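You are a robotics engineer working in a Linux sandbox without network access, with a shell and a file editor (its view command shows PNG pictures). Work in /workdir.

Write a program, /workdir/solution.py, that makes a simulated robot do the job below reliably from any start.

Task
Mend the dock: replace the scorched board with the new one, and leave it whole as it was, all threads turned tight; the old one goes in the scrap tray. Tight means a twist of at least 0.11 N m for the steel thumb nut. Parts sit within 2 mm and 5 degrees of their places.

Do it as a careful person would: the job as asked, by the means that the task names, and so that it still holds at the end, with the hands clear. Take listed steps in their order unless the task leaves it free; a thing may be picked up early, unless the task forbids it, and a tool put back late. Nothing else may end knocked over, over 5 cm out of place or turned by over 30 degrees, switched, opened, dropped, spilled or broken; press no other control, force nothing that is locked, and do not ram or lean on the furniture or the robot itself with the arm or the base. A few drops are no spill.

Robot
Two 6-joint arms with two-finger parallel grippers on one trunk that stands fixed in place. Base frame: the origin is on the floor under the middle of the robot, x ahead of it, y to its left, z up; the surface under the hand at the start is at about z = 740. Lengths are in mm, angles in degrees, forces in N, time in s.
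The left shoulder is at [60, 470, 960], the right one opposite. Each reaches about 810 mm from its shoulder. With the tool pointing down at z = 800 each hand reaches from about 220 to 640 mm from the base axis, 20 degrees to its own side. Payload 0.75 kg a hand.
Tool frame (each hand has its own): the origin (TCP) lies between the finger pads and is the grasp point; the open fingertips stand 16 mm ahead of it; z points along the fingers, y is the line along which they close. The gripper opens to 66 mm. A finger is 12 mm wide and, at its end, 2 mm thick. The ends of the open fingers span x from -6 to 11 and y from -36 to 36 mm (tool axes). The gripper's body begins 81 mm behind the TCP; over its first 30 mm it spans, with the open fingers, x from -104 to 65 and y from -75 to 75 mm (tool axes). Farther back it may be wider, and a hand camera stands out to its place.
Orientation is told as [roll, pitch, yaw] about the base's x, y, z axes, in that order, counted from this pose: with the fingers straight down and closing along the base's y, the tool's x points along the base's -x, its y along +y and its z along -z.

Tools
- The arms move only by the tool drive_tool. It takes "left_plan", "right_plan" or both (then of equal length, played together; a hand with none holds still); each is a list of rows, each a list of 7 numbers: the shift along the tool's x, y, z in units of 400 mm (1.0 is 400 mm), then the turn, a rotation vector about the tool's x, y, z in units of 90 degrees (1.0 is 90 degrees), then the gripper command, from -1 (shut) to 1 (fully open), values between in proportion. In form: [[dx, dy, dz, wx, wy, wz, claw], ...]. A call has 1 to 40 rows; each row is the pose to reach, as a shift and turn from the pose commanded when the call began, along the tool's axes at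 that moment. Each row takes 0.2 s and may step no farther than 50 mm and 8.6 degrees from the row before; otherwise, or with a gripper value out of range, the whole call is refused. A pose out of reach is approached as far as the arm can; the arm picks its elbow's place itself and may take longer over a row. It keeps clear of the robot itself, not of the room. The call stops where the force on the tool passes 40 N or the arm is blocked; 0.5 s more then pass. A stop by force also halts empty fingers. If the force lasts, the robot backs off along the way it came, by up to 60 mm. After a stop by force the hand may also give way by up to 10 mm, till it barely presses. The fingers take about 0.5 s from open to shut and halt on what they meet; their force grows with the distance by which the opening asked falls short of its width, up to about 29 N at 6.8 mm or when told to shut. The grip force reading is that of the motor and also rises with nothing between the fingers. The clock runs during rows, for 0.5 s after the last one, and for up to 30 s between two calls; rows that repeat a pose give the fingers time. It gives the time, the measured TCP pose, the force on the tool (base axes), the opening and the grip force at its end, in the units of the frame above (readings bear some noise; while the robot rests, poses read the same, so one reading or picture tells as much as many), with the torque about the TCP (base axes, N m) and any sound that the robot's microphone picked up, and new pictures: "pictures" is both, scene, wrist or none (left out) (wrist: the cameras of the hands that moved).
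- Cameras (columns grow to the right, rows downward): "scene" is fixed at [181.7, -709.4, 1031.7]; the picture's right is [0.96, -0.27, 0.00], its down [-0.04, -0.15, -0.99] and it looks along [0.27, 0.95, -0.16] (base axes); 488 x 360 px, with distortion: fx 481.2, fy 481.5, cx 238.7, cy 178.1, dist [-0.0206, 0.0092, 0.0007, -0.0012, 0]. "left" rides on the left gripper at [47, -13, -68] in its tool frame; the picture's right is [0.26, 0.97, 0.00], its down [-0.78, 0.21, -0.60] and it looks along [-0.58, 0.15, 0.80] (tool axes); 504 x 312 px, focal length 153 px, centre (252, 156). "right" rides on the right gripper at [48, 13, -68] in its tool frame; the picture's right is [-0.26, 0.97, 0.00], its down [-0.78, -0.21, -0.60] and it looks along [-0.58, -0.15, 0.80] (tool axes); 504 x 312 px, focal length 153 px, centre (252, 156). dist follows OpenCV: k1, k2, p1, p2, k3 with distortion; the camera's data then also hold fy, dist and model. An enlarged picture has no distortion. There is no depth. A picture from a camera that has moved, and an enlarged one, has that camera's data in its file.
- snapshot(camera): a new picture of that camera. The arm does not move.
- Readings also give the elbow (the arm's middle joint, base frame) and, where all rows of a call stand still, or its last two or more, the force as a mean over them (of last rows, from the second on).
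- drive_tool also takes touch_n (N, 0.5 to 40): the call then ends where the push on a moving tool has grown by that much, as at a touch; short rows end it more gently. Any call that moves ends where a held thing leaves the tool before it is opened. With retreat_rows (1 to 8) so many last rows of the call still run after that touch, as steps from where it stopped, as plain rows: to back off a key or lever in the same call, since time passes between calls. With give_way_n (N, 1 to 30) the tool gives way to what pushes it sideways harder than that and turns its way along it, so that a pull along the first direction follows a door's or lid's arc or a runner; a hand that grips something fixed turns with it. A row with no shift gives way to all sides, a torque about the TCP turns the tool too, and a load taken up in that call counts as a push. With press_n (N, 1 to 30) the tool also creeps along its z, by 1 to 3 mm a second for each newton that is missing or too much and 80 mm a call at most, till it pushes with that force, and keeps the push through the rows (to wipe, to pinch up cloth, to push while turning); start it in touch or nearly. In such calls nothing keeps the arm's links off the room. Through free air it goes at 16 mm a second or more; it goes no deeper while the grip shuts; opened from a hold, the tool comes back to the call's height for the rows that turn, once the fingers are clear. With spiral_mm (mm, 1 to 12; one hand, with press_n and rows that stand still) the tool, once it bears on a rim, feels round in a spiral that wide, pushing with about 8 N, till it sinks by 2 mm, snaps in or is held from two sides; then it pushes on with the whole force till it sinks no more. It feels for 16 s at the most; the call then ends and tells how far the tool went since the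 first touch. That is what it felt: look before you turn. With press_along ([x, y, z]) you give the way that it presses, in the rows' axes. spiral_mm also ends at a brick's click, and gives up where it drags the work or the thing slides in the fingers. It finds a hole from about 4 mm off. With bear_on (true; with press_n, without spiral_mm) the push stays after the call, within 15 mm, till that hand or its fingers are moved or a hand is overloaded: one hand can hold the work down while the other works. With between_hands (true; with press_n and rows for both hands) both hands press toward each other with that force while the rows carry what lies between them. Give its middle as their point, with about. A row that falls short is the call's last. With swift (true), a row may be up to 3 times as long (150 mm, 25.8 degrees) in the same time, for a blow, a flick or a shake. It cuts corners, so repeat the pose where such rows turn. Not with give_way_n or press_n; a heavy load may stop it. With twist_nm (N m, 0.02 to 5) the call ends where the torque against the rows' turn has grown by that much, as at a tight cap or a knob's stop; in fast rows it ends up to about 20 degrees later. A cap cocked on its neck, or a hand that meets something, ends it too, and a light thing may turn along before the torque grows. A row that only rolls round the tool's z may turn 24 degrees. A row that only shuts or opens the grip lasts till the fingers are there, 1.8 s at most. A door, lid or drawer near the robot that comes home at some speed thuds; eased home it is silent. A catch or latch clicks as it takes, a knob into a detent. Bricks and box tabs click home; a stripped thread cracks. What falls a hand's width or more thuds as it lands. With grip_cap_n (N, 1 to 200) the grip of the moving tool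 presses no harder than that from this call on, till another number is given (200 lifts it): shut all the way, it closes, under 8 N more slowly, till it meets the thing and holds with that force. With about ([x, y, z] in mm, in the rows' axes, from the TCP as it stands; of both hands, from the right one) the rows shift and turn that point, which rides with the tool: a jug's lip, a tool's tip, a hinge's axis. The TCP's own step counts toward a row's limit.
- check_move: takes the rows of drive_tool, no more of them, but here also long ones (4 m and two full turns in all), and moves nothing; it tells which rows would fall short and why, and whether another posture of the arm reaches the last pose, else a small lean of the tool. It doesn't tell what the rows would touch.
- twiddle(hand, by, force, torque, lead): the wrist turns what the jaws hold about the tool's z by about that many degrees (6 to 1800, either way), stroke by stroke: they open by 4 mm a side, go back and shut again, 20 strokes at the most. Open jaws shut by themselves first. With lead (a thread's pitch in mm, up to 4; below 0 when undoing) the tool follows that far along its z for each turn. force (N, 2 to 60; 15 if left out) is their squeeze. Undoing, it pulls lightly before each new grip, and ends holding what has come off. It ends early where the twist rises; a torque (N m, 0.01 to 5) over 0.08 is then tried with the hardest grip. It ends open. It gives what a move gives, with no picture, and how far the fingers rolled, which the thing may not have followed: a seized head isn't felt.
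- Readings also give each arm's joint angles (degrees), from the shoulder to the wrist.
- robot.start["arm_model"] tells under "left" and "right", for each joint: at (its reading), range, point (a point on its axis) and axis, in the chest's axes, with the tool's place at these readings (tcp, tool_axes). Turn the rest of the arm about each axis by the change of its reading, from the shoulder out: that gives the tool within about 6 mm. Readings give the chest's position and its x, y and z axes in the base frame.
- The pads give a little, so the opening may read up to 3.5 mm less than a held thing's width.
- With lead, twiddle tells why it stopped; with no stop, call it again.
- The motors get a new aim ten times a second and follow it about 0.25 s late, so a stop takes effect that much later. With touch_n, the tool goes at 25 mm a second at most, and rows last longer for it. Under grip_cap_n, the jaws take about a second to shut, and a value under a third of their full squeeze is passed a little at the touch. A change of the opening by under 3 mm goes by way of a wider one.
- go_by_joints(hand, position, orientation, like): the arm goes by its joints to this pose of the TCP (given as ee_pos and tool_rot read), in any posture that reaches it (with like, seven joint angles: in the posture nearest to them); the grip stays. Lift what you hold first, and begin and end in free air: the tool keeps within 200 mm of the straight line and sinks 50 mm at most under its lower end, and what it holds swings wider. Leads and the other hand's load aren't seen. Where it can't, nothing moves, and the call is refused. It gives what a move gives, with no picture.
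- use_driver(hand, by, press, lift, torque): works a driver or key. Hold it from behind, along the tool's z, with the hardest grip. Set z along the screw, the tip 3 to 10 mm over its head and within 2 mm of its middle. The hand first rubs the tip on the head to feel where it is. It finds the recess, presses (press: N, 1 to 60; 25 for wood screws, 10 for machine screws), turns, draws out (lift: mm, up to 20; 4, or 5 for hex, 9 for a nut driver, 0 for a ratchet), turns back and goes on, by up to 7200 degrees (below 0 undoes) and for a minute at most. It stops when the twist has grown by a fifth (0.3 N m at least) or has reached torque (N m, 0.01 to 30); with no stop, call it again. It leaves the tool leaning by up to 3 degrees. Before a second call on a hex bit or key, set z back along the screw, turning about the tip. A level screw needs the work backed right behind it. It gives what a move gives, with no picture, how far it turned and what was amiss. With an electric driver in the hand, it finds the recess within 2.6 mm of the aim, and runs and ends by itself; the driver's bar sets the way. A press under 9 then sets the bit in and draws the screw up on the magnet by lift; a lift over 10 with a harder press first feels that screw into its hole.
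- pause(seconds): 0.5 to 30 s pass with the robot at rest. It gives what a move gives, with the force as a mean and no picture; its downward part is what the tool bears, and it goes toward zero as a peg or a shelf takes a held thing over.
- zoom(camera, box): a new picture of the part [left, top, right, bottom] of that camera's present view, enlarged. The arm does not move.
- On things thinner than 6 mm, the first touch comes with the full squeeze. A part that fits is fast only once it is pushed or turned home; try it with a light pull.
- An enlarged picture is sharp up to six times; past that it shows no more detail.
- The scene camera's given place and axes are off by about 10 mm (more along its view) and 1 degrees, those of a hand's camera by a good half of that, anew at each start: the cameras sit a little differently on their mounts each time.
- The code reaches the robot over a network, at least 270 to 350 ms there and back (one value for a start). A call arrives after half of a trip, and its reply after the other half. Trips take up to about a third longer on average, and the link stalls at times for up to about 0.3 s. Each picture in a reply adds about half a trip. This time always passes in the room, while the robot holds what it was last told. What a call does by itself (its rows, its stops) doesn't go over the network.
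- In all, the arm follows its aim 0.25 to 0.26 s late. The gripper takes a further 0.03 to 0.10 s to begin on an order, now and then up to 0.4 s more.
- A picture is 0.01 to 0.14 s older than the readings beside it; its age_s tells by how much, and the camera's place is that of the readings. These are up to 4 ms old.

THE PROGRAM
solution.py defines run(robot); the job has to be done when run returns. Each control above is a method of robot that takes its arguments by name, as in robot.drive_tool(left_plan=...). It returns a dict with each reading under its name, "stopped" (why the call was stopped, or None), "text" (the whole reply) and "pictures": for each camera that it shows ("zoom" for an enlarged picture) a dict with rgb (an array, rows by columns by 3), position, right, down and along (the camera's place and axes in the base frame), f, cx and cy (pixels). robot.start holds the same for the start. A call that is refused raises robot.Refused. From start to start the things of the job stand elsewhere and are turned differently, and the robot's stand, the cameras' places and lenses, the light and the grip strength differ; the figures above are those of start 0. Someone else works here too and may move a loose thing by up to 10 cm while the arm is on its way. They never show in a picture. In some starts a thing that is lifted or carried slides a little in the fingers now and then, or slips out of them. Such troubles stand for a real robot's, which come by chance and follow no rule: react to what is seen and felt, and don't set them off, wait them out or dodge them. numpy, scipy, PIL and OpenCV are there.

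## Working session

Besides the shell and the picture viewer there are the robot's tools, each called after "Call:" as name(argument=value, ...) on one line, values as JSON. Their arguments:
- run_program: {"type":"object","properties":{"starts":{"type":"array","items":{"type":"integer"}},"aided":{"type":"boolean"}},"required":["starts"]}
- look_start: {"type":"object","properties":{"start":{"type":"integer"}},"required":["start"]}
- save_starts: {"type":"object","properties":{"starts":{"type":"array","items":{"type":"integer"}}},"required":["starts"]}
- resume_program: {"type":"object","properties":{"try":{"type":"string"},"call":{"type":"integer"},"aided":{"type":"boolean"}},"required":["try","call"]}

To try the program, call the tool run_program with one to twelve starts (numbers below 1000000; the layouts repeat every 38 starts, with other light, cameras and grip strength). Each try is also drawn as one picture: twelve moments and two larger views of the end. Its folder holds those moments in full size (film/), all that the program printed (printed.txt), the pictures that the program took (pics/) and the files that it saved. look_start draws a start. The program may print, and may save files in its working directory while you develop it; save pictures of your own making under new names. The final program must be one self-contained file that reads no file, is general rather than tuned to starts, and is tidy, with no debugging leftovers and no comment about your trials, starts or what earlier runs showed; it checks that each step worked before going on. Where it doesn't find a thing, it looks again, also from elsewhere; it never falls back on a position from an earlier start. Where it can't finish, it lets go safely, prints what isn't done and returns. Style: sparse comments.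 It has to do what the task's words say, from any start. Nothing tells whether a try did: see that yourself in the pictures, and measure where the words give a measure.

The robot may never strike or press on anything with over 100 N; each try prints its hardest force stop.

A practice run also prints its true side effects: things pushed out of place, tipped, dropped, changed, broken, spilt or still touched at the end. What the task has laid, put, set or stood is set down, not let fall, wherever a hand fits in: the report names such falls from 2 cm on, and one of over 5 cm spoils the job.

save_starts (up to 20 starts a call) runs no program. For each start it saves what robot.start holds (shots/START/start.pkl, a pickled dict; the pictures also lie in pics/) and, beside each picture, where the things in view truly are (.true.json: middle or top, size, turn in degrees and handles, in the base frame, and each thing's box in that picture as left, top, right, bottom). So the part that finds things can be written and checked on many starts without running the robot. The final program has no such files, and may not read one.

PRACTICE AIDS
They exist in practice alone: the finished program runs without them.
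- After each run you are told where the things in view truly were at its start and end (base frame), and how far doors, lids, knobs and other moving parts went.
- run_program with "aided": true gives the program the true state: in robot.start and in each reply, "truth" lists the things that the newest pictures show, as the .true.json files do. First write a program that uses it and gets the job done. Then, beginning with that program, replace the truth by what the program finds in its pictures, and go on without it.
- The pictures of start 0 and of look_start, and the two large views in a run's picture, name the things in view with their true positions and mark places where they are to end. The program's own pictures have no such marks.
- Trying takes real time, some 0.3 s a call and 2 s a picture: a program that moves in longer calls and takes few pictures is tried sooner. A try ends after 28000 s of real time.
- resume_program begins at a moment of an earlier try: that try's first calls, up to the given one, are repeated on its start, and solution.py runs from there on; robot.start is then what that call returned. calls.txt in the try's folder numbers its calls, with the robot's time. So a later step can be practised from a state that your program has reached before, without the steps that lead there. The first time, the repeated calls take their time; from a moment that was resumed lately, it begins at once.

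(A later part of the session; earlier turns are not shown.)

```bash
cd /workdir; ls; ls dev tmp runs | head -200; wc -l dev/*.py
```

```text
dev
pics
runs
shots
solution.py
start0
tmp
dev:
arm.py
arm_old.py
build.py
dbg.py
devlib.py
devrun.py
e1.py
e10.py
e11.py
e12.py
e13.py
e14.py
e15.py
e16.py
e17.py
e18.py
e19.py
e2.py
e20.py
e21.py
e22.py
e23.py
e24.py
e3.py
e4.py
e5.py
e6.py
e7.py
e8.py
e9.py
geo.py
job.py
kin0.py
lib0.py
models.py
models0.py
scene.py
shape.py
t1.py
t2.py
t3.py
t4.py
t5.py
vis.py

runs:
002_start1
004_start2
005_start24
006_start0
006_start38
007_start0
007_start16
007_start26
007_start3
007_start32
007_start36
008_start0
008_start38
009_start3
010_start0
010_start3
011_start0
011_start3
012_start0
012_start3
013_start3
014_start3
015_start0
015_start3
016_start3
017_start0
017_start3
018_start3
019_start3
020_start3
021_start3
022_start3
023_start3
024_start0
024_start19
024_start22
024_start9
025_start0
025_start9
026_start0
026_start9
027_start0
028_start0
029_start0
030_start0
031_start19
031_start9
032_start9
033_start9
034_start9
035_start19
035_start9
036_start9
037_start9
038_start19
038_start9
039_start19
039_start9
040_start15
040_start19
040_start35
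040_start9
041_start36
042_start36
043_start119
043_start129
043_start133
043_start140
043_start148
043_start150
044_start150
045_start133
046_start133
047_start150
048_start157
048_start160
048_start171
048_start178
048_start186
048_start188
049_start171
050_start171
051_start188
052_start1000
052_start1001
053_start1000
053_start153
053_start155
053_start159
053_start162
053_start163
053_start166
053_start169
054_start162
055_start162
056_start162

tmp:
a.png
arm_v2.py
b.png
b1.py
c.sh
click.py
devlib_v2.py
dl.py
ds.py
ds_BASE.pkl
ds_COVER.pkl
ds_FITTED_COVER.pkl
ds_NEW_BOARD.pkl
ds_NUT.pkl
ds_OLD_BOARD.pkl
ds_TRAY.pkl
e.py
ed.py
edit1.py
f.py
fits1.pkl
fits2.pkl
g.py
j.py
job_v1.py
job_v2.py
k1.py
k2.py
k3.py
k4.py
k5.py
k6.py
l1.py
l2.py
l3.py
ld.py
low.py
m1.py
m2.py
m3.py
mont.py
mounts.pkl
n1.py
n2.py
o.sh
o1
o2
p1.py
p2.py
plot.py
r1.py
r2.py
reg.py
s.py
scene_v1.py
   336 dev/arm.py
   139 dev/arm_old.py
    15 dev/build.py
    80 dev/dbg.py
    51 dev/devlib.py
    15 dev/devrun.py
    41 dev/e1.py
    41 dev/e10.py
    58 dev/e11.py
    56 dev/e12.py
    20 dev/e13.py
    25 dev/e14.py
    22 dev/e15.py
     6 dev/e16.py
    48 dev/e17.py
    16 dev/e18.py
    21 dev/e19.py
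    60 dev/e2.py
    22 dev/e20.py
    12 dev/e21.py
    17 dev/e22.py
    33 dev/e23.py
    26 dev/e24.py
    24 dev/e3.py
    22 dev/e4.py
    81 dev/e5.py
    83 dev/e6.py
    24 dev/e7.py
    31 dev/e8.py
    21 dev/e9.py
    78 dev/geo.py
   576 dev/job.py
    24 dev/kin0.py
    53 dev/lib0.py
    72 dev/models.py
    34 dev/models0.py
   311 dev/scene.py
    81 dev/shape.py
    18 dev/t1.py
     8 dev/t2.py
    12 dev/t3.py
    21 dev/t4.py
     7 dev/t5.py
   270 dev/vis.py
  3011 total
```

```bash
cd /workdir/dev; cat job.py
```

```text
from scene import *  #DEV
# ---------------------------------------------------------------- moving parts

HOUSING = np.array([(x, y, -81) for x in (-104, 65) for y in (-75, -25, 25, 75)] + [(52, 0, -58)], float)
FULL_GRIP, LIGHT_GRIP, NUT_OPENING, FACE, TIGHT = 200, 5, 22, 45, 0.13
ROOMY = TRUNK_FRONT + 92
PINCH = np.array([NUT_HOLD.offset, 0, TIP - 4])
Move = namedtuple("Move", "cost arm grasp target final")


def grasp_at(height, offset, lean, turn):
    """The hand in a part's frame, with its fingertips at this height."""
    dip = 4 * np.cos(np.radians(lean)) + 5 * np.sin(np.radians(abs(lean)))
    return flat(0, 0, height + dip, turn) @ pose(R=rot(-lean * Y) @ DOWN) @ pose((-offset, 0, 4 - TIP))


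def facing(part, arm, T):
    """A round part is taken to face away from the arm's shoulder."""
    return flat(T[..., 0, 3], T[..., 1, 3], T[..., 2, 3], arm.bearing(T)) if part.round else T


class Job(Scene):
    """A place is the base, the tray, or None for anywhere on the table."""

    berth, stop = None, None

    def effort(self, part, arm, grasp, T, slack=0.0):
        """The arm's strain with the part at these poses; infinite where the hand's housing would meet something."""
        hand = facing(part, arm, T) @ grasp
        strain = arm.strain(hand, slack)
        if tilt_of(grasp) < 168 and np.isfinite(strain).any():
            points = np.swapaxes(hand[..., :3, :3] @ HOUSING.T + hand[..., :3, 3:], -1, -2)
            for other in self.resting(part):
                low = points[..., 2] < other.T[2, 3] + other.size[2] + 11 - slack
                above = other.covers(other.T, points, (10 if other is self.base else 30) - slack)
                strain = np.where((low & above).any(-1), np.inf, strain)
        return strain

    def grasps(self, part):
        """Each arm and grasp for a part, and how little its lean is to be liked."""
        if part.round:
            ways = [(0, lean, (lean / 10) ** 2) for lean in range(0, 37, 2)]
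            ways += [(turn, lean, 4 - lean / 8) for turn in (-70, 70) for lean in (0, -16, -28) if not part.fitted]
        else:
            ways = [(turn, lean, (lean / 20) ** 2) for turn in (0, 180) for lean in range(-24, 41, 4)]
        for arm in self.arms:
            for turn, lean, cost in ways:
                yield arm, grasp_at(part.hold.height, part.hold.offset, lean, turn), cost

    def targets(self, part, place):
        if place is None:
            poses, costs = self.spots(part)
            for kept in (self.berth, self.stop):
                if part.round and kept is not None:
                    costs = costs + 5 * self.cover.covers(kept, poses[:, :3, 3], 55)
            if part is self.cover and self.berth is not None:
                costs = costs + norm((poses - self.berth)[:, :2, 3]) / 15 + np.abs(yaw_of(poses @ inv(self.berth))) / 20
            return poses, costs + (0 if part.round else np.abs(wrap(yaw_of(poses) - yaw_of(part.T))) / 150)
        if place is self.base:
            return (place.T @ part.seat)[None], np.zeros(1)
        x, yaw, flip = (v.ravel() for v in np.meshgrid((0, -8, 8), (0, -10, 10, -20, 20), (0, 180)))
        return place.T @ flat(x, 0, TRAY_FLOOR, yaw + flip), np.abs(x) / 20 + (yaw / 18) ** 2

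    def best_move(self, part, place, shunned=()):
        """A part's next move: to the place, or to a stop on the table from which another grasp gets it there."""
        if self.arm.load is part:
            ways, slack = [(self.arm, inv(self.arm.held), 0.0)], 8.0
        else:
            ways, slack = [(arm, grasp, cost + self.effort(part, arm, grasp, part.T) + 0.2 * (arm is not self.arm))
                           for arm, grasp, cost in self.grasps(part)], 0.0

        def moves(poses, costs, final):
            for arm, grasp, cost in ways:
                if np.isfinite(cost) and len(poses):
                    total = cost + costs + self.effort(part, arm, grasp, poses, slack if place and final else 0.0)
                    yield Move(total.min(), arm, grasp, facing(part, arm, poses[total.argmin()]), final)

        poses, costs = self.targets(part, place)
        for T in shunned:
            costs = np.where(norm((poses - T)[:, :2, 3]) < 40, np.inf, costs)
        options = [Move(np.inf, None, None, None, False), *moves(poses, costs, True)]
        if place and min(move.cost for move in options) > 5:
            stops, stop_costs = self.targets(part, None)
            onward = np.full(len(stops), np.inf)
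            for arm, grasp, cost in self.grasps(part):
                cost += (costs + self.effort(part, arm, grasp, poses)).min()
                if np.isfinite(cost):
                    onward = np.minimum(onward, cost + self.effort(part, arm, grasp, stops, -8.0))
            options += moves(stops, stop_costs + onward + 1, False)
        return min(options, key=lambda move: move.cost)

    def choose_berth(self):
        """Choose a place for the cover that leaves a way for both boards; True if there is one."""
        cover, home, tried, ways = self.cover, self.cover.T, [], []
        self.berth = None
        while len(tried) < 12:
            aside = self.best_move(cover, None, tried)
            if aside.cost + 5 >= min((way[0] for way in ways), default=np.inf):
                break
            tried.append(aside.target)
            cover.T = aside.target
            fit = self.best_move(self.new, self.base)
            cost = aside.cost + fit.cost + (self.best_move(self.old, self.tray).cost if self.old.fitted else 2)
            cover.T = home
            if np.isfinite(cost):
                ways.append((cost, aside.target, None if fit.final else fit.target))
        _, self.berth, self.stop = min(ways, key=lambda way: way[0], default=(None,) * 3)
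        print("    berth", len(tried), [(round(w[0], 1), w[1][:2, 3]) for w in ways])  #DEV
        return bool(ways)

    def plan(self, part, place):
        best = self.best_move(part, place)
        if best.arm is None:
            raise Hopeless(f"no arm can take the {part.name} where it must go")
        print("    plan", part.name, best.arm.name, "cost %.1f lean %.0f" % (best.cost, 180 - tilt_of(best.grasp)), best.target[:3, 3], round(yaw_of(best.target)), best.final)  #DEV
        return best

    def hover(self, part, hand, opening):
        """Come to rest a little above the pose that hand() gives, and look at the part from there."""
        self.visit(part, hand(), opening)
        self.travel(shifted(hand(), 34 * Z))
        self.arm.move(shifted(hand(), 22 * Z), 5)
        self.sight(part, 1.5 * FINE, ROUGH)

    def approach(self, part, grasp):
        """Bring the open fingers round a part."""
        arm = self.arm

        def hand(height=0.0):
            return facing(part, arm, part.T) @ pose(height * Z) @ grasp

        self.hover(self.face if part.fitted else part, hand, part.hold.opening)
        arm.descend([hand(18), hand(14)])
        self.sight(part, FINE, ROUGH)
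        arm.move(hand(13))
        arm.settle(1.5)
        arm.descend([hand(4), hand()])
        if arm.error()[2] < -3:
            raise Failure(f"the fingers met something beside the {part.name}")
        arm.settle(1.2, height=2.0)

    def check_hold(self):
        """Make sure that the load is in the fingers, and see how it sits there."""
        arm, part = self.arm, self.arm.load
        slight, large = np.array([(2, 2, 2, 1, 3, 1), (6, 3, 8, 3, 15, 3)]) * (1, 1, 1, 1, 1, 0.01 if part.round else 1)
        best = Fit(None)
        for height, doubt in ((0, slight), (0, large), (5, large), (-5, large)):
            if best.merit < 0.66 and abs(arm.gap - part.hold.gap) < 4:
                found = arm.see(part.shape, shifted(arm.T @ arm.held, height * Z), doubt, in_hand=True)
                best = max(best, found, key=lambda f: f.merit)
        if best.merit < 0.58:
            raise Failure(f"the {part.name} does not sit in the fingers")
        arm.held = inv(arm.T) @ best.T

    def close_on(self, part):
        arm = self.arm
        before = arm.error()
        arm.grip(0, grip_cap_n=FULL_GRIP)
        if abs(arm.gap - part.hold.gap) > 3:
            arm.grip(part.hold.opening)
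            raise Failure(f"the fingers missed the {part.name}")
        arm.held = inv(arm.T) @ facing(part, arm, part.T)
        arm.held[1, 3] = 0.0
        if part.fitted:
            arm.ease((arm.error() - before) * (1, 1, 0))

    def take(self, part, grasp):
        if part.round and part.fitted:
            self.unscrew(part)
        else:
            self.approach(part, grasp)
        self.close_on(part)
        if part.fitted and part.round:
            self.try_lift(part)
        elif part.fitted and part is self.cover:
            self.arm.draw_up(part.hold.entry - 3)
        elif part.fitted:
            self.draw_off(part)
        self.arm.load, part.fitted = part, False
        self.rise()
        self.check_hold()

    def nudge(self, part):
        """Slide a part away from the trunk till the open hand has room at it, with shut fingers in its frame or behind its coil."""
        away = part.T[:3, 1] * np.sign(part.T[0, 1])
        there = shifted(part.T, away * (ROOMY - part.T[0, 3]) / max(away[0], 0.5))
        behind, height = (3, COVER_TOP - 1) if part is self.cover else (26, 6)
        hooks = [shifted(grasp_at(height, PAD_X, lean, -yaw_of(part.T)), -behind * np.sign(part.T[0, 1]) * Y)
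                 for lean in range(-8, -37, -4)]
        ways = [(self.effort(part, arm, hook, np.array([part.T, there]), 3).sum() - tilt_of(hook) / 10, arm, hook)
                for arm in self.arms for hook in hooks]
        cost, arm, hook = min(ways, key=lambda way: way[0])
        if np.isinf(cost) or any(other.covers(other.T, part.area(there), 8).any() for other in (self.base, self.tray)):
            raise Hopeless(f"the {part.name} lies too near the trunk")
        push = (there - part.T)[:3, 3]
        self.use(arm)
        self.visit(part, part.T @ hook, 66)
        hand = part.T @ hook
        self.travel(hand, 2)
        arm.descend([shifted(hand, height * Z) for height in (25, 14, 9)])
        arm.follow([(hand, 2), (shifted(hand, push + 6 * away), 3), (shifted(hand, push + 3 * Z), 3)])
        part.T = shifted(part.T, push)
        self.visit(part, self.over(part.T, 90), part.hold.opening)

    def drags_dock(self, start, height):
        """Lift a board this far from where the hand was; True if the dock then hangs on it by the pins."""
        arm, rest = self.arm, self.base.T
        arm.lift(start[2, 3] + height)
        tipped = rest @ turned(np.eye(4), 1.3 * height * X, np.array([0, -28, -7]))
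        view = arm.shoot(self.base.area(rest, 8))
        level = arm.see(BASE, rest, (4, 4, 2, 0.5, 0.5, 1), view=view)
        tipped = arm.see(BASE, tipped, (4, 4, 3, 4, 2, 2), view=view)
        print("    drags", level.merit, tipped.merit, tilt_of(tipped.T)); tr()  #DEV
        return tipped.merit > level.merit and tilt_of(tipped.T) > 3.5

    def draw_off(self, part):
        """Lift a board off its pins, on which it binds if the hand strays lengthwise."""
        arm, lengthwise, aside = self.arm, self.base.T[:3, 0], 0.0
        for _ in range(6):
            down, start, arm.load = arm.goal, arm.T, part
            arm.move(shifted(down, 5 * Z + aside * lengthwise), 2)
            if not any(self.drags_dock(start, height) for height in (4.5, 9.5)):
                return
            aside -= 1.5 * np.sign((arm.T - start)[:3, 3] @ lengthwise)
            arm.lower(down, np.arange(4, -6, -2.0))
            self.release(part.T, part.hold.opening)
            arm.settle(1.0)
            self.close_on(part)
        arm.grip(part.hold.opening)
        raise Failure(f"the {part.name} binds on its pins")

    def release(self, T, opening):
        """Let go of the load, which rests at T."""
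        arm = self.arm
        arm.ease(arm.error()[2] * Z)
        arm.grip(opening)
        arm.load.T, arm.load = T, None

    def is_bare(self, part, T):
        arm, points = self.arm, part.area(T, 14, 4)
        self.travel(arm.vantage(points, self.aloft(T @ inv(arm.held))))
        view = arm.shoot(points)
        pixels = view.project(points)
        shown = view.inside(pixels)
        for step in ((-9, -9), (-9, 9), (9, -9), (9, 9)):
            shown &= np.isinf(view.cast(arm.bodies(arm.T) + self.around(part, T), pixels + step)[0])
        coloured = sample(np.max(view.colour, axis=0), pixels[None])[0] > 0.6
        print("    bare", shown.sum(), (shown & coloured).sum())  #DEV
        return (shown & coloured).sum() < 2

    def set_down(self, part, T, tray=None):
        arm = self.arm
        self.travel(T @ inv(arm.held))
        arm.move(shifted(T @ inv(arm.held), 26 * Z), 6)
        self.check_hold()
        if tray:
            inside = inv(tray.T) @ T
            self.sight(tray, 1.5 * FINE, ROUGH)
            T = tray.T @ inside
        hand = T @ inv(arm.held)
        arm.descend([shifted(hand, height * Z) for height in (20, 10)])
        if not arm.lower(hand, np.arange(8, -18, -2.0)):
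            raise Failure(f"nothing bears the {part.name}")
        rest = arm.T @ arm.held
        print("    touch at %.1f" % (rest - T)[2, 3])  #DEV
        if (rest - T)[2, 3] > 10:
            self.free &= ~part.covers(T, CELLS)
            raise Failure(f"something lies under the {part.name}")
        arm.correct(shifted(arm.T, (T - rest)[2, 3] * Z))
        self.release(flat(*rest[:2, 3], T[2, 3], yaw_of(rest)), part.hold.opening)
        arm.move(shifted(arm.goal, 26 * Z), 4)
        self.sight(part, FINE, ROUGH)

    def aim(self, part):
        """Look once more at the pins or the stud that the load is about to go over; True if they were where expected."""
        before = self.base.T
        if part is self.new:
            self.sight(self.base, np.array([6, 6, 3, 0.2, 0.2, 0.2]), ROUGH)
        elif part.round:
            foot = before @ pose(part.seat[0, 3] * X)
            tip = apply(foot, STUD_TOP * Z)
            found, likeness = self.arm.shoot(circle(*tip[:2], 12, tip[2])).against_teal((STUD, foot), tip)
            print("    stud %.2f" % likeness, found - tip)  #DEV
            if likeness > 0.5:
                self.put_dock(shifted(before, found - tip))
            if likeness < 0.8:
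                return False
        return norm((self.base.T - before)[:3, 3]) < 3

    def work_down(self, part, seat):
        """Lower the load; where it lands on top of its pins or studs, draw it across them, lane by lane."""
        arm, entry, holes = self.arm, part.hold.entry, part.hold.holes
        outward, across = flat(0, 0, 0, arm.bearing(seat))[:3, :2].T
        width = 0.9 if part.round else 1.5

        def heights():
            return (apply(arm.T @ arm.held, holes) - apply(seat, holes))[:, 2]

        for lane, back in ((0, 0.3), (0, 2), (1, 2), (-1, 2), (2, 2), (-2, 2)):
            hand = shifted(seat, width * (lane * across - back * outward)) @ inv(arm.held)
            arm.move(shifted(hand, (entry + 3) * Z), 2)
            arm.settle(0.6, apply(arm.held, holes))
            arm.lower(hand, np.arange(entry + 1, -9, -2.0))
            print("    lands at", (apply(arm.T @ arm.held, holes) - apply(seat, holes)).round(1).tolist(), lane)  #DEV
            if heights().mean() > 0.4 * entry and arm.drag(outward, width * (back + 2.5)):
                arm.lower(arm.goal, np.arange(-2, -entry - 9, -2.0))
            self.check_hold()
            print("    rests at", (apply(arm.T @ arm.held, holes) - apply(seat, holes)).round(1).tolist())  #DEV
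            if np.abs(heights()).max() < 0.5 * entry and np.ptp(heights()) < 3:
                return True
            arm.ease(arm.error())
            arm.draw_up(entry + 1 - min(heights().min(), entry))
        return False

    def insert(self, part):
        """Put the load over its pins or studs."""
        arm, entry = self.arm, part.hold.entry

        def seat():
            return facing(part, arm, self.base.T @ part.seat)

        def hand(height):
            return shifted(seat(), height * Z) @ inv(arm.held)

        for _ in range(3):
            self.recall(self.base)
            if part is not self.cover:
                self.visit(self.face, hand(0))
            self.travel(hand(entry + 34))
            for _ in range(3):
                arm.move(hand(entry + (26 if part.round else 14)), 4)
                self.check_hold()
                if self.aim(part):
                    break
            arm.descend([hand(entry + 9), hand(entry + 5)])
            self.check_hold()
            if self.work_down(part, seat()):
                self.release(seat(), NUT_OPENING if part.round else part.hold.opening)
                part.fitted = True
                return
            if part.round:
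                self.try_lift(part)
            self.rise()
        raise Failure(f"the {part.name} would not go on")

    def put(self, part, place):
        """Set the load down; True if that is at the place."""
        for _ in range(4):
            move = self.plan(part, place)
            if move.final and place is self.base:
                self.insert(part)
                return True
            if move.final and place is self.tray:
                self.visit(place, move.target @ move.grasp)
                move = self.plan(part, place)
                if move.final:
                    self.set_down(part, move.target, place)
                    return True
            self.recall(self.base)
            if self.is_bare(part, move.target):
                self.set_down(part, move.target)
                return move.final
            self.free &= ~part.covers(move.target, CELLS, 10)
        raise Failure(f"there is no room for the {part.name}")

    def recover(self, part):
        """After a failed step, empty the hand and learn where the part is."""
        arm = self.arm
        if arm.load:
            arm.grip(0)
            if abs(arm.gap - part.hold.gap) < 4:
                self.put(part, None)
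                return
        arm.grip(max(part.hold.opening, arm.gap))
        if arm.load:
            last = arm.T @ arm.held
            arm.load, part.T = None, flat(*last[:2, 3], TABLE_TOP, yaw_of(last))
            self.find(part)
        self.rise()

    def shift(self, part, place):
        """Move a part once; True if it is then at the place."""
        if part.fitted and place is self.base:
            return True
        if not self.arm.load:
            if place is self.tray and place.covers(place.T, part.area(part.T)).all():
                return True
            if part is self.cover and place and part.T[2, 3] > TABLE_TOP + 1:
                return self.shift(part, None) and False
            if not part.round and self.best_move(part, place).arm is None:
                if part.T[0, 3] < ROOMY - 10:
                    return self.nudge(part)
                if part.colour == GREEN and self.choose_berth():
                    self.bring(self.cover, None)
            move = self.plan(part, place)
            self.use(move.arm)
            if part is self.cover and place and move.final:
                # The cover will hide the base from the hand that carries it.
                self.hover(self.base, lambda: self.base.T @ move.grasp, part.hold.opening)
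            self.take(part, move.grasp)
        return self.put(part, place)

    def bring(self, part, place):
        failed = False
        for _ in range(8):
            try:
                if failed:
                    self.recover(part)
                failed = False
                if self.shift(part, place):
                    if part.round and place:
                        self.screw(part)
                    return
            except Hopeless:
                raise
            except Failure as failure:
                print(f"Trying again: {failure}.")
                tr(); save(self, self.done)  #DEV
                failed = not isinstance(failure, Moved)
        raise Failure(f"too many tries with the {part.name} failed")

    # ------------------------------------------------------------ the thumb nuts

    def spindle(self, nut):
        """The pose of the hand that turns a nut, leaning no more than keeps the elbow bent."""
        arm, height = self.arm, COVER_TOP + 3.5 + 0.4 * (nut.seat[2, 3] - COVER_TOP)
        tips = flat(*nut.T[:2, 3], self.base.T[2, 3] + height, arm.bearing(nut.T))
        for lean in range(30):
            hand = tips @ pose(4 * Z, rot(-lean * Y) @ DOWN) @ pose(-PINCH)
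            if norm(apply(arm.as_read(hand), -WRIST * Z) - arm.shoulder) < 564 + lean:
                break
        return hand

    def wind_back(self, hand):
        """Let go of a nut and turn the hand above this pose, where the open fingers clear the cover's frame."""
        arm = self.arm
        if arm.opening != NUT_OPENING:
            arm.grip(NUT_OPENING)
        arm.lift(hand[2, 3] + 8, 3)
        arm.move(shifted(hand, 10 * Z))

    def note_height(self, nut, height):
        nut.seat[2, 3] = COVER_TOP + np.clip(height, 0, THREAD)
        self.put_dock(self.base.T)

    def gauge(self, nut):
        """Come over a nut on its stud, and see how far it stands above the cover."""
        arm = self.arm
        arm.grip(max(NUT_OPENING, arm.opening))
        self.visit(self.cover, self.spindle(nut), NUT_OPENING)
        self.travel(shifted(self.spindle(nut), 34 * Z))
        for height, doubt in ((24, 9), (13, 4)):
            arm.descend([shifted(self.spindle(nut), height * Z)])
            found = arm.see(NUT, nut.T, (doubt, doubt, 4, 0.3, 0.3, 0.01), self.around(nut))
            if found.merit < 0.6:
                self.find(nut)
                raise Moved("a thumb nut was not seen on its stud")
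            self.put_dock(shifted(self.base.T, (found.T - nut.T)[:3, 3] * (1, 1, 0)))
        print("    gauge %.1f of %.1f" % ((found.T - self.base.T)[2, 3] - COVER_TOP, nut.seat[2, 3] - COVER_TOP)); tr()  #DEV
        return (found.T - self.base.T)[2, 3] - COVER_TOP

    def stroke(self, nut, angle, torque=None):
        """Turn a nut anticlockwise in one grip: a light one, or a hard one up to a torque; True if that was met."""
        arm = self.arm
        start, *arc = arm.arc(self.spindle(nut), PINCH, np.linspace(-angle / 2, angle / 2, 17), abs(angle) == FACE)
        self.wind_back(start)
        arm.descend([shifted(start, 3 * Z), start])
        arm.settle(2.0, height=2.0)
        arm.way[1] = 0.15
        arm.grip(0, grip_cap_n=FULL_GRIP if torque else LIGHT_GRIP)
        met = arm.follow([(T, 30) for T in arc], **({"twist_nm": torque} if torque else {}))
        if TRUTH[0]: arm.shoot(apply(nut.T, NUT.points), 60); print("    stroke", angle, "lean %.0f" % (180 - tilt_of(start))); tr()  #DEV
        if abs(arm.gap - nut.hold.gap) > 3:
            raise Failure("the fingers slid off a thumb nut")
        self.note_height(nut, nut.seat[2, 3] - COVER_TOP + PITCH * angle / 360)
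        return met

    def spin(self, nut, height):
        """Run a loose nut to this height; odd numbers of its faces bring each new grip onto two of them."""
        while faces := round((height + COVER_TOP - nut.seat[2, 3]) / PITCH * 360 / FACE):
            self.stroke(nut, np.sign(faces) * FACE * max(n for n in (1, 3, 5, 7) if n <= abs(faces)))

    def unscrew(self, nut):
        """End with the nut in the grip: let go at the thread's end, it may catch again."""
        self.gauge(nut)
        for _ in range(4):
            while nut.seat[2, 3] < COVER_TOP + 0.15:
                self.stroke(nut, FACE, 0.6)
            self.spin(nut, THREAD - 0.1)
            height = self.gauge(nut)
            if height > THREAD - 0.9:
                self.spin(nut, THREAD)
                return self.stroke(nut, FACE)
            self.note_height(nut, height if height > 0.8 else 0)
        raise Failure("a thumb nut would not come undone")

    def try_lift(self, nut):
        """Lift a nut till its stud shows under it, and put it back if the dock comes along instead."""
        arm, down, arm.load = self.arm, self.arm.goal, nut
        arm.draw_up(self.base.T[2, 3] + STUD_TOP + 10 - (arm.T @ arm.held)[2, 3])
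        stud = np.vstack([circle(nut.seat[0, 3], 0, 1.6, z) for z in np.arange(COVER_TOP, STUD_TOP)])
        view = arm.shoot(apply(self.base.T, stud), 20)
        pixels = view.project(apply(self.base.T, stud))
        shown = np.isinf(view.cast(arm.bodies(arm.T), pixels)[0])
        teal = sample(view.colour[TEAL], pixels[None])[0] > 0.35
        print("    risen", shown.sum(), (shown & teal).sum()); tr()  #DEV
        if (shown & teal).sum() > 0.85 * shown.sum():
            # Tipping has drawn the dock off the far stops of its holder.
            down = shifted(down, 2.5 * unit((self.base.T - nut.T)[:3, 3] * (1, 1, 0)))
            arm.descend([shifted(down, height * Z) for height in (11, 8, 6)])
            arm.lower(down, np.arange(4, -9, -2.0))
            self.release(nut.T, NUT_OPENING)
            nut.fitted = True
            self.note_height(nut, THREAD - 0.2)
            raise Failure("a thumb nut was caught on its thread")

    def screw(self, nut):
        self.gauge(nut)
        for _ in range(3):
            self.stroke(nut, -FACE)
            self.spin(nut, 0)
            height = self.gauge(nut)
            if height < 1.0:
                return self.tighten(nut)
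            self.note_height(nut, height - 0.3)
        raise Failure("a thumb nut would not run down its thread")

    def tighten(self, nut):
        """Turn a nut till it has borne the twist twice; the harder stroke between may be more than the grip can give."""
        for _ in range(12):
            if self.stroke(nut, -FACE, TIGHT):
                twist = next((t for t in (1.6 * TIGHT, TIGHT) if self.stroke(nut, -FACE, t)), None)
                if twist and self.gauge(nut) < 1.3:
                    print(f"A thumb nut is down and has borne {twist:.2f} N m.")
                    return self.rise()
        raise Failure("a thumb nut would not come tight")

    def stand_clear(self):
        """Set down whatever is still held, and take the hand away."""
        arm = self.arm or self.arms[0]
        with suppress(Failure):
            if arm.load:
                self.put(arm.load, None)
        with suppress(Failure):
            if arm.load:
                arm.lower(arm.goal, np.arange(-3, TABLE_TOP - arm.goal[2, 3], -3.0))
        with suppress(Failure):
            arm.grip(min(66, arm.gap + 10))
            arm.load = None
            self.use(None)

    def steps(self):
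        first, second = self.nuts
        return [("find the things", self.survey),
                ("choose a place for the cover", self.choose_berth),
                ("take off the first thumb nut", lambda: self.bring(first, None)),
                ("take off the second thumb nut", lambda: self.bring(second, None)),
                ("lift off the cover", lambda: self.bring(self.cover, None)),
                ("put the scorched board in the tray", lambda: self.bring(self.old, self.tray)),
                ("fit the new board", lambda: self.bring(self.new, self.base)),
                ("put the cover back", lambda: self.bring(self.cover, self.base)),
                ("tighten the second thumb nut", lambda: self.bring(second, self.base)),
                ("tighten the first thumb nut", lambda: self.bring(first, self.base))]


def run(robot):
    job = Job(robot)
    steps = job.steps()
    try:
        while steps:
            steps[0][1]()
            steps.pop(0)
        print("The dock is mended.")
    except Failure as failure:
        print(f"Stopped: {failure}. Not done: {', '.join(name for name, _ in steps)}.")
    job.stand_clear()
```

```bash
cd /workdir/dev; cat scene.py models.py
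```

```text
from arm import *  #DEV
# ---------------------------------------------------------------- where things are

TABLE_TOP, CARRY = 740.0, 808.0
ROUGH, FINE = np.array([12, 12, 6, 1.5, 1.5, 5]), np.array([4, 4, 2, 0.4, 0.4, 1.5])
CELL = 4.0
CELLS = np.stack(np.meshgrid(np.arange(150, 750, CELL), np.arange(-400, 460, CELL), TABLE_TOP, indexing="ij"), -1)[:, :, 0]


class Moved(Failure):
    """A part has been found away from its known place."""


class Hopeless(Failure):
    """Trying again would not help."""


class Part:
    """size is length, width and height; outline the height at which its colour shows."""

    def __init__(self, name, shape, colour, size, outline, seat=None, hold=None):
        self.name, self.shape, self.colour, self.size, self.outline = name, shape, colour, size, outline
        self.seat, self.hold, self.fitted, self.T = seat, hold, seat is not None, None
        self.round = size[0] == size[1]

    def area(self, T, margin=0.0, z=None):
        x, y = ((s / 2 + margin) * np.linspace(-1, 1, 7) for s in self.size[:2])
        return apply(T, [(a, b, self.outline if z is None else z) for a in x for b in y])

    def covers(self, T, points, margin=0.0):
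        return (np.abs(apply(inv(T), points)[..., :2]) < np.divide(self.size[:2], 2) + margin).all(-1)


class Scene:
    """What the cameras of the hands have found out; one arm at a time is over the table."""

    def __init__(self, robot):
        self.arms, self.arm = [Arm(robot, "right"), Arm(robot, "left")], None
        self.base = Part("dock base", BASE, None, (130, 56, STUD_TOP), 0, np.eye(4))
        self.cover = Part("cover", COVER, TEAL, (130, 56, 33), 22, np.eye(4), COVER_HOLD)
        self.old = Part("scorched board", OLD_BOARD, GREEN, (82, 42, 15), 1.6, pose(BOARD_SEAT * Z), BOARD_HOLD)
        self.new = Part("new board", NEW_BOARD, GREEN, (82, 42, 15), 1.6, pose(BOARD_SEAT * Z), BOARD_HOLD)
        self.tray = Part("scrap tray", TRAY, RED, (125, 85, 20), 15)
        self.nuts = [Part("thumb nut", NUT, None, (15, 15, NUT_HEIGHT), 5, pose((x, 0, COVER_TOP)), NUT_HOLD) for x in STUDS]
        self.parts = [self.base, self.cover, self.old, self.new, self.tray, *self.nuts]
        self.new.fitted = False
        self.free = np.zeros(CELLS.shape[:2], bool)

    @property
    def face(self):
        return self.cover if self.cover.fitted else self.base

    def put_dock(self, T):
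        for part in self.parts:
            if part.fitted:
                part.T = T @ part.seat

    def resting(self, but=None):
        return [p for p in self.parts if p.T is not None and p is not but and p is not self.arm.load]

    def around(self, part, T=None):
        T = part.T if T is None else T
        unseen = [p for p in (self.old, self.new) if p.fitted and self.cover.fitted]
        return [(p.shape, p.T) for p in self.resting(part) if p not in unseen and norm((p.T - T)[:3, 3]) < 130
                and not (p is self.tray and p.covers(p.T, T[:3, 3]))]

    def park(self, arm):
        if arm.adrift:
            arm.anchor()
        arm.lag[:] = 0
        arm.move(pose((280, arm.side * 400, 980), DOWN), 70, 66)

    def use(self, arm):
        if self.arm not in (None, arm):
            self.rise()
            self.park(self.arm)
        self.arm = arm

    def aloft(self, T):
        """This pose of the hand, raised till the fingers and what they hold clear everything."""
        low = apply(T, TIP * Z)[2] - 8
        if self.arm.load:
            low = self.arm.load.area(T @ self.arm.held, z=0)[:, 2].min()
        return shifted(T, max(0.0, CARRY - low) * Z)

    def rise(self):
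        arm = self.arm
        top = self.aloft(arm.goal)
        climb = (top - arm.goal)[2, 3]
        if climb > 4:
            arm.follow([(shifted(arm.goal, min(climb / 2, 20) * Z), 4), (top, 8)])
        if arm.adrift:
            arm.anchor()

    def travel(self, T, opening=None):
        self.rise()
        self.arm.lag[:] = 0
        self.arm.move(self.aloft(T), 20 if self.arm.load else 40, opening)

    def recall(self, part):
        """Take up the correction that the arm last had at this part."""
        known = self.arm.corrections
        self.arm.adopt(*known[part if part in known and not part.fitted else self.base])

    def look(self, part, doubt):
        """Find a part near its known place, and take the hand's height and slant from it."""
        arm, least = self.arm, 0.62
        if part.round:
            doubt, least = doubt * (1, 1, 0.3, 0.03, 0.03, 0.01), 0.5
        shape = FITTED_COVER if part is self.cover and part.fitted else part.shape
        found = arm.see(shape, part.T, doubt, self.around(part))
        if found.merit < least or tilt_of(inv(part.T) @ found.T) > 2 + 2 * doubt[3]:
            return False
        rest = flat(*found.T[:2, 3], part.T[2, 3], yaw_of(found.T @ inv(part.T))) @ pose(R=part.T)
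        hand = rest @ inv(found.T) @ arm.T
        back = (arm.T - hand)[:3, 3] * (1, 1, 0)
        arm.correct(shifted(hand, back))
        part.T = shifted(rest, back)
        if part is self.face:
            self.put_dock(part.T)
        arm.corrections[self.base if part is self.face else part] = arm.offset, arm.skew
        return True

    def sight(self, part, *doubts):
        """Look at a part; where it has gone from its place, find it and give up the present step."""
        if any(self.look(part, doubt) for doubt in doubts):
            return
        if part is self.base:
            raise Failure(f"the {part.name} could not be made out")
        self.find(part)
        raise Moved(f"the {part.name} was not where it had been")

    def visit(self, part, near, opening=None):
        """Look at a part from beside this pose of the hand."""
        self.rise()
        self.recall(part)
        near = self.aloft(near)
        near[2, 3] = max(near[2, 3], part.T[2, 3] + part.outline + 0.6 * part.size[0])
        self.travel(self.arm.vantage(part.area(part.T, 10), near, opening), opening)
        self.sight(part, ROUGH, 2 * ROUGH)

    def identify(self, part, starts, doubt, view):
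        """The best fit of a part from any of these poses; yellow tape tells the new board from the old."""
        best = Fit(None)
        for T in starts:
            found = self.arm.see(part.shape, T, doubt, (), view, np.multiply(doubt, (4, 4, 4, 1.7, 1.7, 2)))
            red, green, blue = sample(view.rgb, view.project(apply(found.T, ring(-4, 4, -6, 6, 15)))[None])[0].mean(0)
            yellow = green - blue > 0.3 * red + 3
            if found.merit > best.merit and (part.colour != GREEN or yellow == (part is self.new)):
                best = found
        return best

    def spot(self, part, view, fallen=False):
        """Pick a part out of a wide view; a fallen one may lie aslant on something else."""
        z, least = (TABLE_TOP + DOCK_HEIGHT, 0.8) if part.fitted else (TABLE_TOP, 0.8 if part.hold else 0.7)
        best = Fit(None)
        for middle, length, width, yaw in view.patches(part.colour, z + part.outline):
            near = min(norm(middle - arm.shoulder[:2]) for arm in self.arms) < (690 if part.fitted else 800)
            near = near if part.T is None else norm(middle - part.T[:2, 3]) < 180
            if not (near and 0.7 < length / part.size[0] < 1.5 and 0.6 < width / part.size[1] < 1.9):
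                continue
            close = self.arm.shoot(part.area(flat(*middle, z, yaw), 22), 4)
            starts = flat(*middle, z, yaw + np.array((0, 180) if part.hold else (0,)))
            found = self.identify(part, starts, (10, 10, 10, 3, 3, 10), close)
            if fallen and found.merit < 0.88:
                nearer = unit(close.cam[:3, 3] - starts[0, :3, 3])
                starts = [shifted(T, k * nearer) @ pose(R=rot(tilt)) for T in starts for k in (14, 36)
                          for tilt in (0 * X, 20 * X, -20 * X, 16 * Y, -16 * Y)]
                found = max(found, self.identify(part, starts, (10, 10, 12, 11, 9, 10), close), key=lambda f: f.merit)
            if found.merit > best.merit and (fallen or tilt_of(found.T) < 10):
                best = found
        if best.merit < least:
            return False
        if part.colour == GREEN and self.tray.T is not None:
            z += TRAY_FLOOR * self.tray.covers(self.tray.T, best.T[:3, 3], -15)
        aslant, raised = fallen and tilt_of(best.T) > 3.5, fallen and best.T[2, 3] > z + 5
        part.T = best.T if aslant else flat(*best.T[:2, 3], best.T[2, 3] if raised else z, yaw_of(best.T))
        if part.fitted:
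            self.put_dock(part.T)
        return True

    def spot_nut(self, nut):
        """Look for a nut round its known place: on the table, in the tray or on the cover."""
        arm, cover = self.arm, self.cover
        view = arm.shoot(circle(*nut.T[:2, 3], 110, TABLE_TOP))
        twin = next(other for other in self.nuts if other is not nut)
        for z in (TABLE_TOP, cover.T[2, 3] + COVER_TOP):
            for _, top in view.rings(nut.T[:2, 3], z + NUT_HEIGHT, NUT_RADII):
                if norm((top - twin.T[:3, 3])[:2]) < 14 or cover.covers(cover.T, top) != (z > TABLE_TOP):
                    continue
                T = flat(*top[:2], z + TRAY_FLOOR * self.tray.covers(self.tray.T, top))
                found = arm.see(NUT, T, (5, 5, 5, 0.1, 0.1, 0.01), self.around(nut, T))
                on_dock = self.base.covers(self.base.T, top, (36, 14))
                alone = not on_dock and not any(other.covers(other.T, top, 8) for other in self.resting(nut))
                if found.merit > (0.55 if alone else 0.72):
                    nut.T = flat(*found.T[:2, 3], (found.T if on_dock else T)[2, 3])
                    return True
        return False

    def overviews(self, arm, more=False):
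        self.use(arm)
        places = [(430, 130, 0, 14), (290, 130, 0, 0)]
        if more:
            places += [(380, 280, -80, 0), (380, 120, -80, 10), (240, 250, 0, 0), (480, 250, 0, 22)]
        for x, y, yaw, lean in places:
            self.travel(flat(x, arm.side * y, 1020, arm.side * yaw) @ pose(R=rot(-lean * Y) @ DOWN), 66)
            yield arm.shoot()

    def over(self, T, height):
        """A pose of the hand above this place, leaning as far as its reach demands."""
        lean = np.clip((norm((T[:3, 3] - self.arm.shoulder)[:2]) - 520) / 5, 0, 28)
        return flat(*T[:3, 3], self.arm.bearing(T)) @ pose(height * Z, rot(-lean * Y) @ DOWN)

    def vantages_near(self, T):
        yield self.rise()
        for shift in (0 * X, 60 * Y, -60 * Y, 60 * X, -60 * X):
            side = shifted(T, shift)
            yield self.travel(self.arm.vantage(circle(*side[:2, 3], 70, TABLE_TOP), self.over(side, 140)))

    def find(self, part):
        """Look for a part round its last known place, and then from high above."""
        if part.T is not None:
            for _ in self.vantages_near(part.T):
                if self.spot_nut(part) if part.round else self.spot(part, self.arm.shoot(), part.hold is not None):
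                    part.fitted = self.is_seated(part)
                    self.arm.corrections[part] = self.arm.offset, self.arm.skew
                    return self.put_dock(self.base.T)
        if self.arm.load:
            raise Failure(f"the {part.name} is not in sight")
        for arm in () if part.round else sorted(self.arms, key=lambda a: a is not self.arm):
            if any(self.spot(part, view) for view in self.overviews(arm, more=True)):
                return
        raise Hopeless(f"the {part.name} is nowhere to be seen")

    def is_seated(self, part):
        if part.seat is None:
            return False
        off = inv(self.base.T @ part.seat) @ part.T
        return bool(norm(off[:2, 3]) < 7 and (part.round or off[2, 3] < 3.5 and norm(rotvec(off)) < 3.5))

    def register(self, arm):
        """Correct an arm's readings at the dock, so that both arms agree on its place."""
        cover, known = self.cover, self.base.T if any(a.corrections for a in self.arms) else None
        self.travel(arm.vantage(cover.area(cover.T, 25), self.over(cover.T, 200), 66), 66)
        self.spot(cover, arm.shoot())
        self.sight(cover, np.array([12, 12, 25, 6, 6, 6]), np.array([35, 35, 25, 6, 6, 6]))
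        near, looks = arm.vantage(cover.area(cover.T, 10), self.over(cover.T, 115)), []
        for T in (shifted(near, 70 * arm.side * Y), near):
            self.travel(T)
            self.sight(cover, ROUGH, 2 * ROUGH)
            looks.append([complex(*arm.T[:2, 3]), complex(*cover.T[:2, 3])])
        # The cover seems to move with the hand as far as the hand's heading is misread.
        went, drift = np.diff(looks, axis=0)[0]
        heading = turned(np.eye(4), np.angle(went / (went - drift), deg=True) * Z, arm.T[:3, 3])
        dock = heading @ cover.T if known is None else pose(known[:3, 3], heading @ cover.T)
        arm.correct(dock @ inv(cover.T) @ arm.T)
        arm.corrections[self.base] = arm.offset, arm.skew
        self.put_dock(dock)
        print("    registered skew", rotvec(arm.skew), "offset", arm.offset, dock[:3, 3], yaw_of(dock))  #DEV

    def table_in(self, view, seed):
        """The cells that this view shows as bare table, of one piece with the seed."""
        pixels = view.project(CELLS)
        column, row = np.rint(np.clip(pixels, 0, view.size - 1)).astype(int).transpose(2, 0, 1)
        area = view.plain_areas()[row, column] * view.inside(pixels)
        for _ in range(2):
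            votes = np.bincount(area[seed], minlength=2)[1:]
            table = (area == votes.argmax() + 1) & (votes.max() > 30)
            area = cv2.connectedComponents(cv2.morphologyEx(table.astype(np.uint8), cv2.MORPH_OPEN, np.ones((5, 5))))[1]
        return table

    def survey(self):
        for arm in self.arms[::-1]:
            self.park(arm)
        for arm in self.arms:
            self.use(arm)
            for y in (240, 120, 0):
                self.travel(pose((340, arm.side * y, 860), DOWN))
                if arm.calibrate():
                    break
            if self.cover.T is None:
                self.find(self.cover)
                self.use(arm)
            self.register(arm)
            for view in self.overviews(arm):
                self.free |= self.table_in(view, self.free | self.base.covers(self.base.T, CELLS, 60))
                for part in (self.tray, self.new):
                    if part.T is None or part.T[1, 3] * arm.side > 0:
                        self.spot(part, view)
        for part in (self.tray, self.new):
            if part.T is None:
                self.find(part)
            self.use(min(self.arms, key=lambda arm: norm(part.T[:3, 3] - arm.shoulder)))
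            with suppress(Moved):
                self.visit(part, self.over(part.T, 120))

    def spots(self, part):
        """Poses for a part on bare table, and how little each is to be liked."""
        free = self.free.copy()
        for other in self.resting(part):
            free &= ~other.covers(other.T, CELLS, (38, 16) if other is self.base else 5)
        room = cv2.distanceTransform(np.pad(free, 1).astype(np.uint8), cv2.DIST_L2, 5)[1:-1, 1:-1] * CELL
        cells = CELLS[::4, ::4][room[::4, ::4] > 25]
        poses = flat(*cells.T[:, :, None], np.arange(0, 1 if part.round else 360, 30)).reshape(-1, 4, 4)
        spine = np.linspace(-0.5, 0.5, 3) * (part.size[0] - part.size[1])
        probes = poses[:, None, :2, 3] + spine[:, None] * poses[:, None, :2, 0]
        index = np.clip(np.rint((probes - CELLS[0, 0, :2]) / CELL).astype(int), 0, np.subtract(room.shape, 1))
        margin = room[index[..., 0], index[..., 1]].min(1) - max(0.7 * part.size[1], 20)
        away = (poses - self.base.T)[:, :2, 3]
        cost = 2 * ramp(margin, 40, 10) + norm(away) / 400 + 3 * ramp(away[:, 0], 0, 80)
        return poses[margin > 10], cost[margin > 10]
from vis import *  #DEV
# ---------------------------------------------------------------- the parts, measured in their own frames

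TIP, PAD_X = 16.0, 3.8
STUDS, STUD_TOP, PIN_TOP = (50.0, -55.0), 36.3, 12.7
DOCK_HEIGHT, COVER_TOP, BOARD_SEAT, TRAY_FLOOR = 12.0, 27.0, 5.0, 4.0
NUT_HEIGHT, NUT_RADII, THREAD, PITCH = 10.5, (7.5, 2.7), 4.8, 0.8


def fingers(gap):
    def section(z, side, extra=0.0):
        h = TIP - z
        r = ring(PAD_X - 4.97 - 0.3606 * h, PAD_X + 4.97 + 0.1185 * h,
                 gap / 2 - 0.1 + 0.1 * h, gap / 2 + 1.61 + 0.4503 * h + extra, z)
        r[2:, 0] += (0.074 * h, -0.074 * h)
        return r * (1, side, 1)

    solids = []
    for side in (-1, 1):
        knuckle = ring(-26, 27, gap / 2 + 4, gap / 2 + 42, -40) * (1, side, 1)
        solids += [(BLACK, section(-22, side), section(TIP, side), "outline"),
                   (HIDDEN, section(-40, side, 2), section(-22, side), "none"),
                   (HIDDEN, knuckle - 18 * Z, knuckle, "none")]
    return Shape(solids)


def cover_solids():
    solids = [(TEAL, ring(-64.9, 64.9, -27.95, 27.95, 0.8), ring(-64.9, 64.9, -27.8, 27.8, COVER_TOP), "rim")]
    for k in (-1, 1):
        solids += [box(BLACK, -2.5, 4.05 + k * 10.5, 70, 3, 27, 32.9), box(BLACK, -2.5 + k * 33.5, 4.05, 3, 24, 27, 32.9)]
    return solids + [box(YELLOW, 6 * k - 11.5, 4.05, 2.6, 7.5, 27, 28.3) for k in range(4)]


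def stud_solids(x):
    return [cylinder(STEEL, x, 0, 2.5, 24, STUD_TOP - 1), cylinder(STEEL, x, 0, 2.5, STUD_TOP - 1, STUD_TOP, 1.52)]


def base_solids():
    solids = [box(TABLE, 0, 0, 129.8, 55.8, -7, 0, 1.2, "rim"), box(GREY, 0, 0, 154, 82, -12, -7, 2.5, "none")]
    for x in STUDS:
        solids += [cylinder(STEEL, x, 0, 2.95, 0, 24)] + stud_solids(x)
    for x in (-35, 35):
        solids += [cylinder(STEEL, x, 15, 1.9, 5, 10), cylinder(STEEL, x, 15, 1.9, 10, PIN_TOP, 0.8)]
    return solids


def board_solids(scorched):
    solids = [box(GREEN, 0, 0, 82, 42, 0, 1.6, 0.8), box(BLACK, 0, 0, 21.9, 13.8, 1.6, 14.8)]
    for x in (-35, 35):
        solids += [cylinder(YELLOW, x, 15, 3.67, 1.6, 1.62, edges="rim"), cylinder(STEEL, x, 15, 2.35, 1.6, 1.64, edges="rim")]
    for y in (0, -12):
        solids += [cylinder(BLUE, -24, y, 4.5, 1.6, 12.3, edges="none"), cylinder(STEEL, -24, y, 3.85, 12.3, 12.4, edges="rim")]
    if scorched:
        return solids + [box(BLACK, 0, 0, 12.6, 19.7, 1.6, 15.2), box(BLACK, 24, -1, 34, 26, 1.6, 1.61, 4, "none")]
    return solids + [box(YELLOW, 0, 0, 12.6, 19.7, 1.6, 15.2), box(BLACK, 25, -3, 9.9, 9.9, 1.6, 3.9)]


NUT = Shape([cylinder(STEEL, 0, 0, NUT_RADII[0], 0, NUT_HEIGHT, edges="rim"),
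             cylinder(STEEL, 0, 0, NUT_RADII[1], NUT_HEIGHT, NUT_HEIGHT + 0.02, edges="rim")])
STUD = Shape(stud_solids(0))
COVER = Shape(cover_solids() + [cylinder(BLACK, x, 0, 3.16, 27, 27.02, edges="rim") for x in STUDS])
FITTED_COVER = Shape(cover_solids() + [cylinder(HIDDEN, x, 0, 9, 27, 44, edges="none") for x in STUDS])
BASE = Shape(base_solids())
NEW_BOARD, OLD_BOARD = Shape(board_solids(False)), Shape(board_solids(True))
TRAY = Shape([box(RED, 0, 0, 124.9, 84.7, 2, 19.5, 4)])

# The fingertips' height on a part, the pads' offset, the opening round it and on it, the height over
# its seat at which it meets its pins or studs, and its holes for them.
Hold = namedtuple("Hold", "height offset opening gap entry holes")
BOARD_HOLD = Hold(4.5, PAD_X, 32, 18.9, PIN_TOP - BOARD_SEAT, [(-35, 15, 0), (35, 15, 0)])
COVER_HOLD = Hold(14.0, PAD_X, 66, 54.9, STUD_TOP - 24, [(x, 0, 24) for x in STUDS])
NUT_HOLD = Hold(3.5, 2.0, 26, 13.5, STUD_TOP - COVER_TOP - THREAD, [(0, 0, 0)])
```

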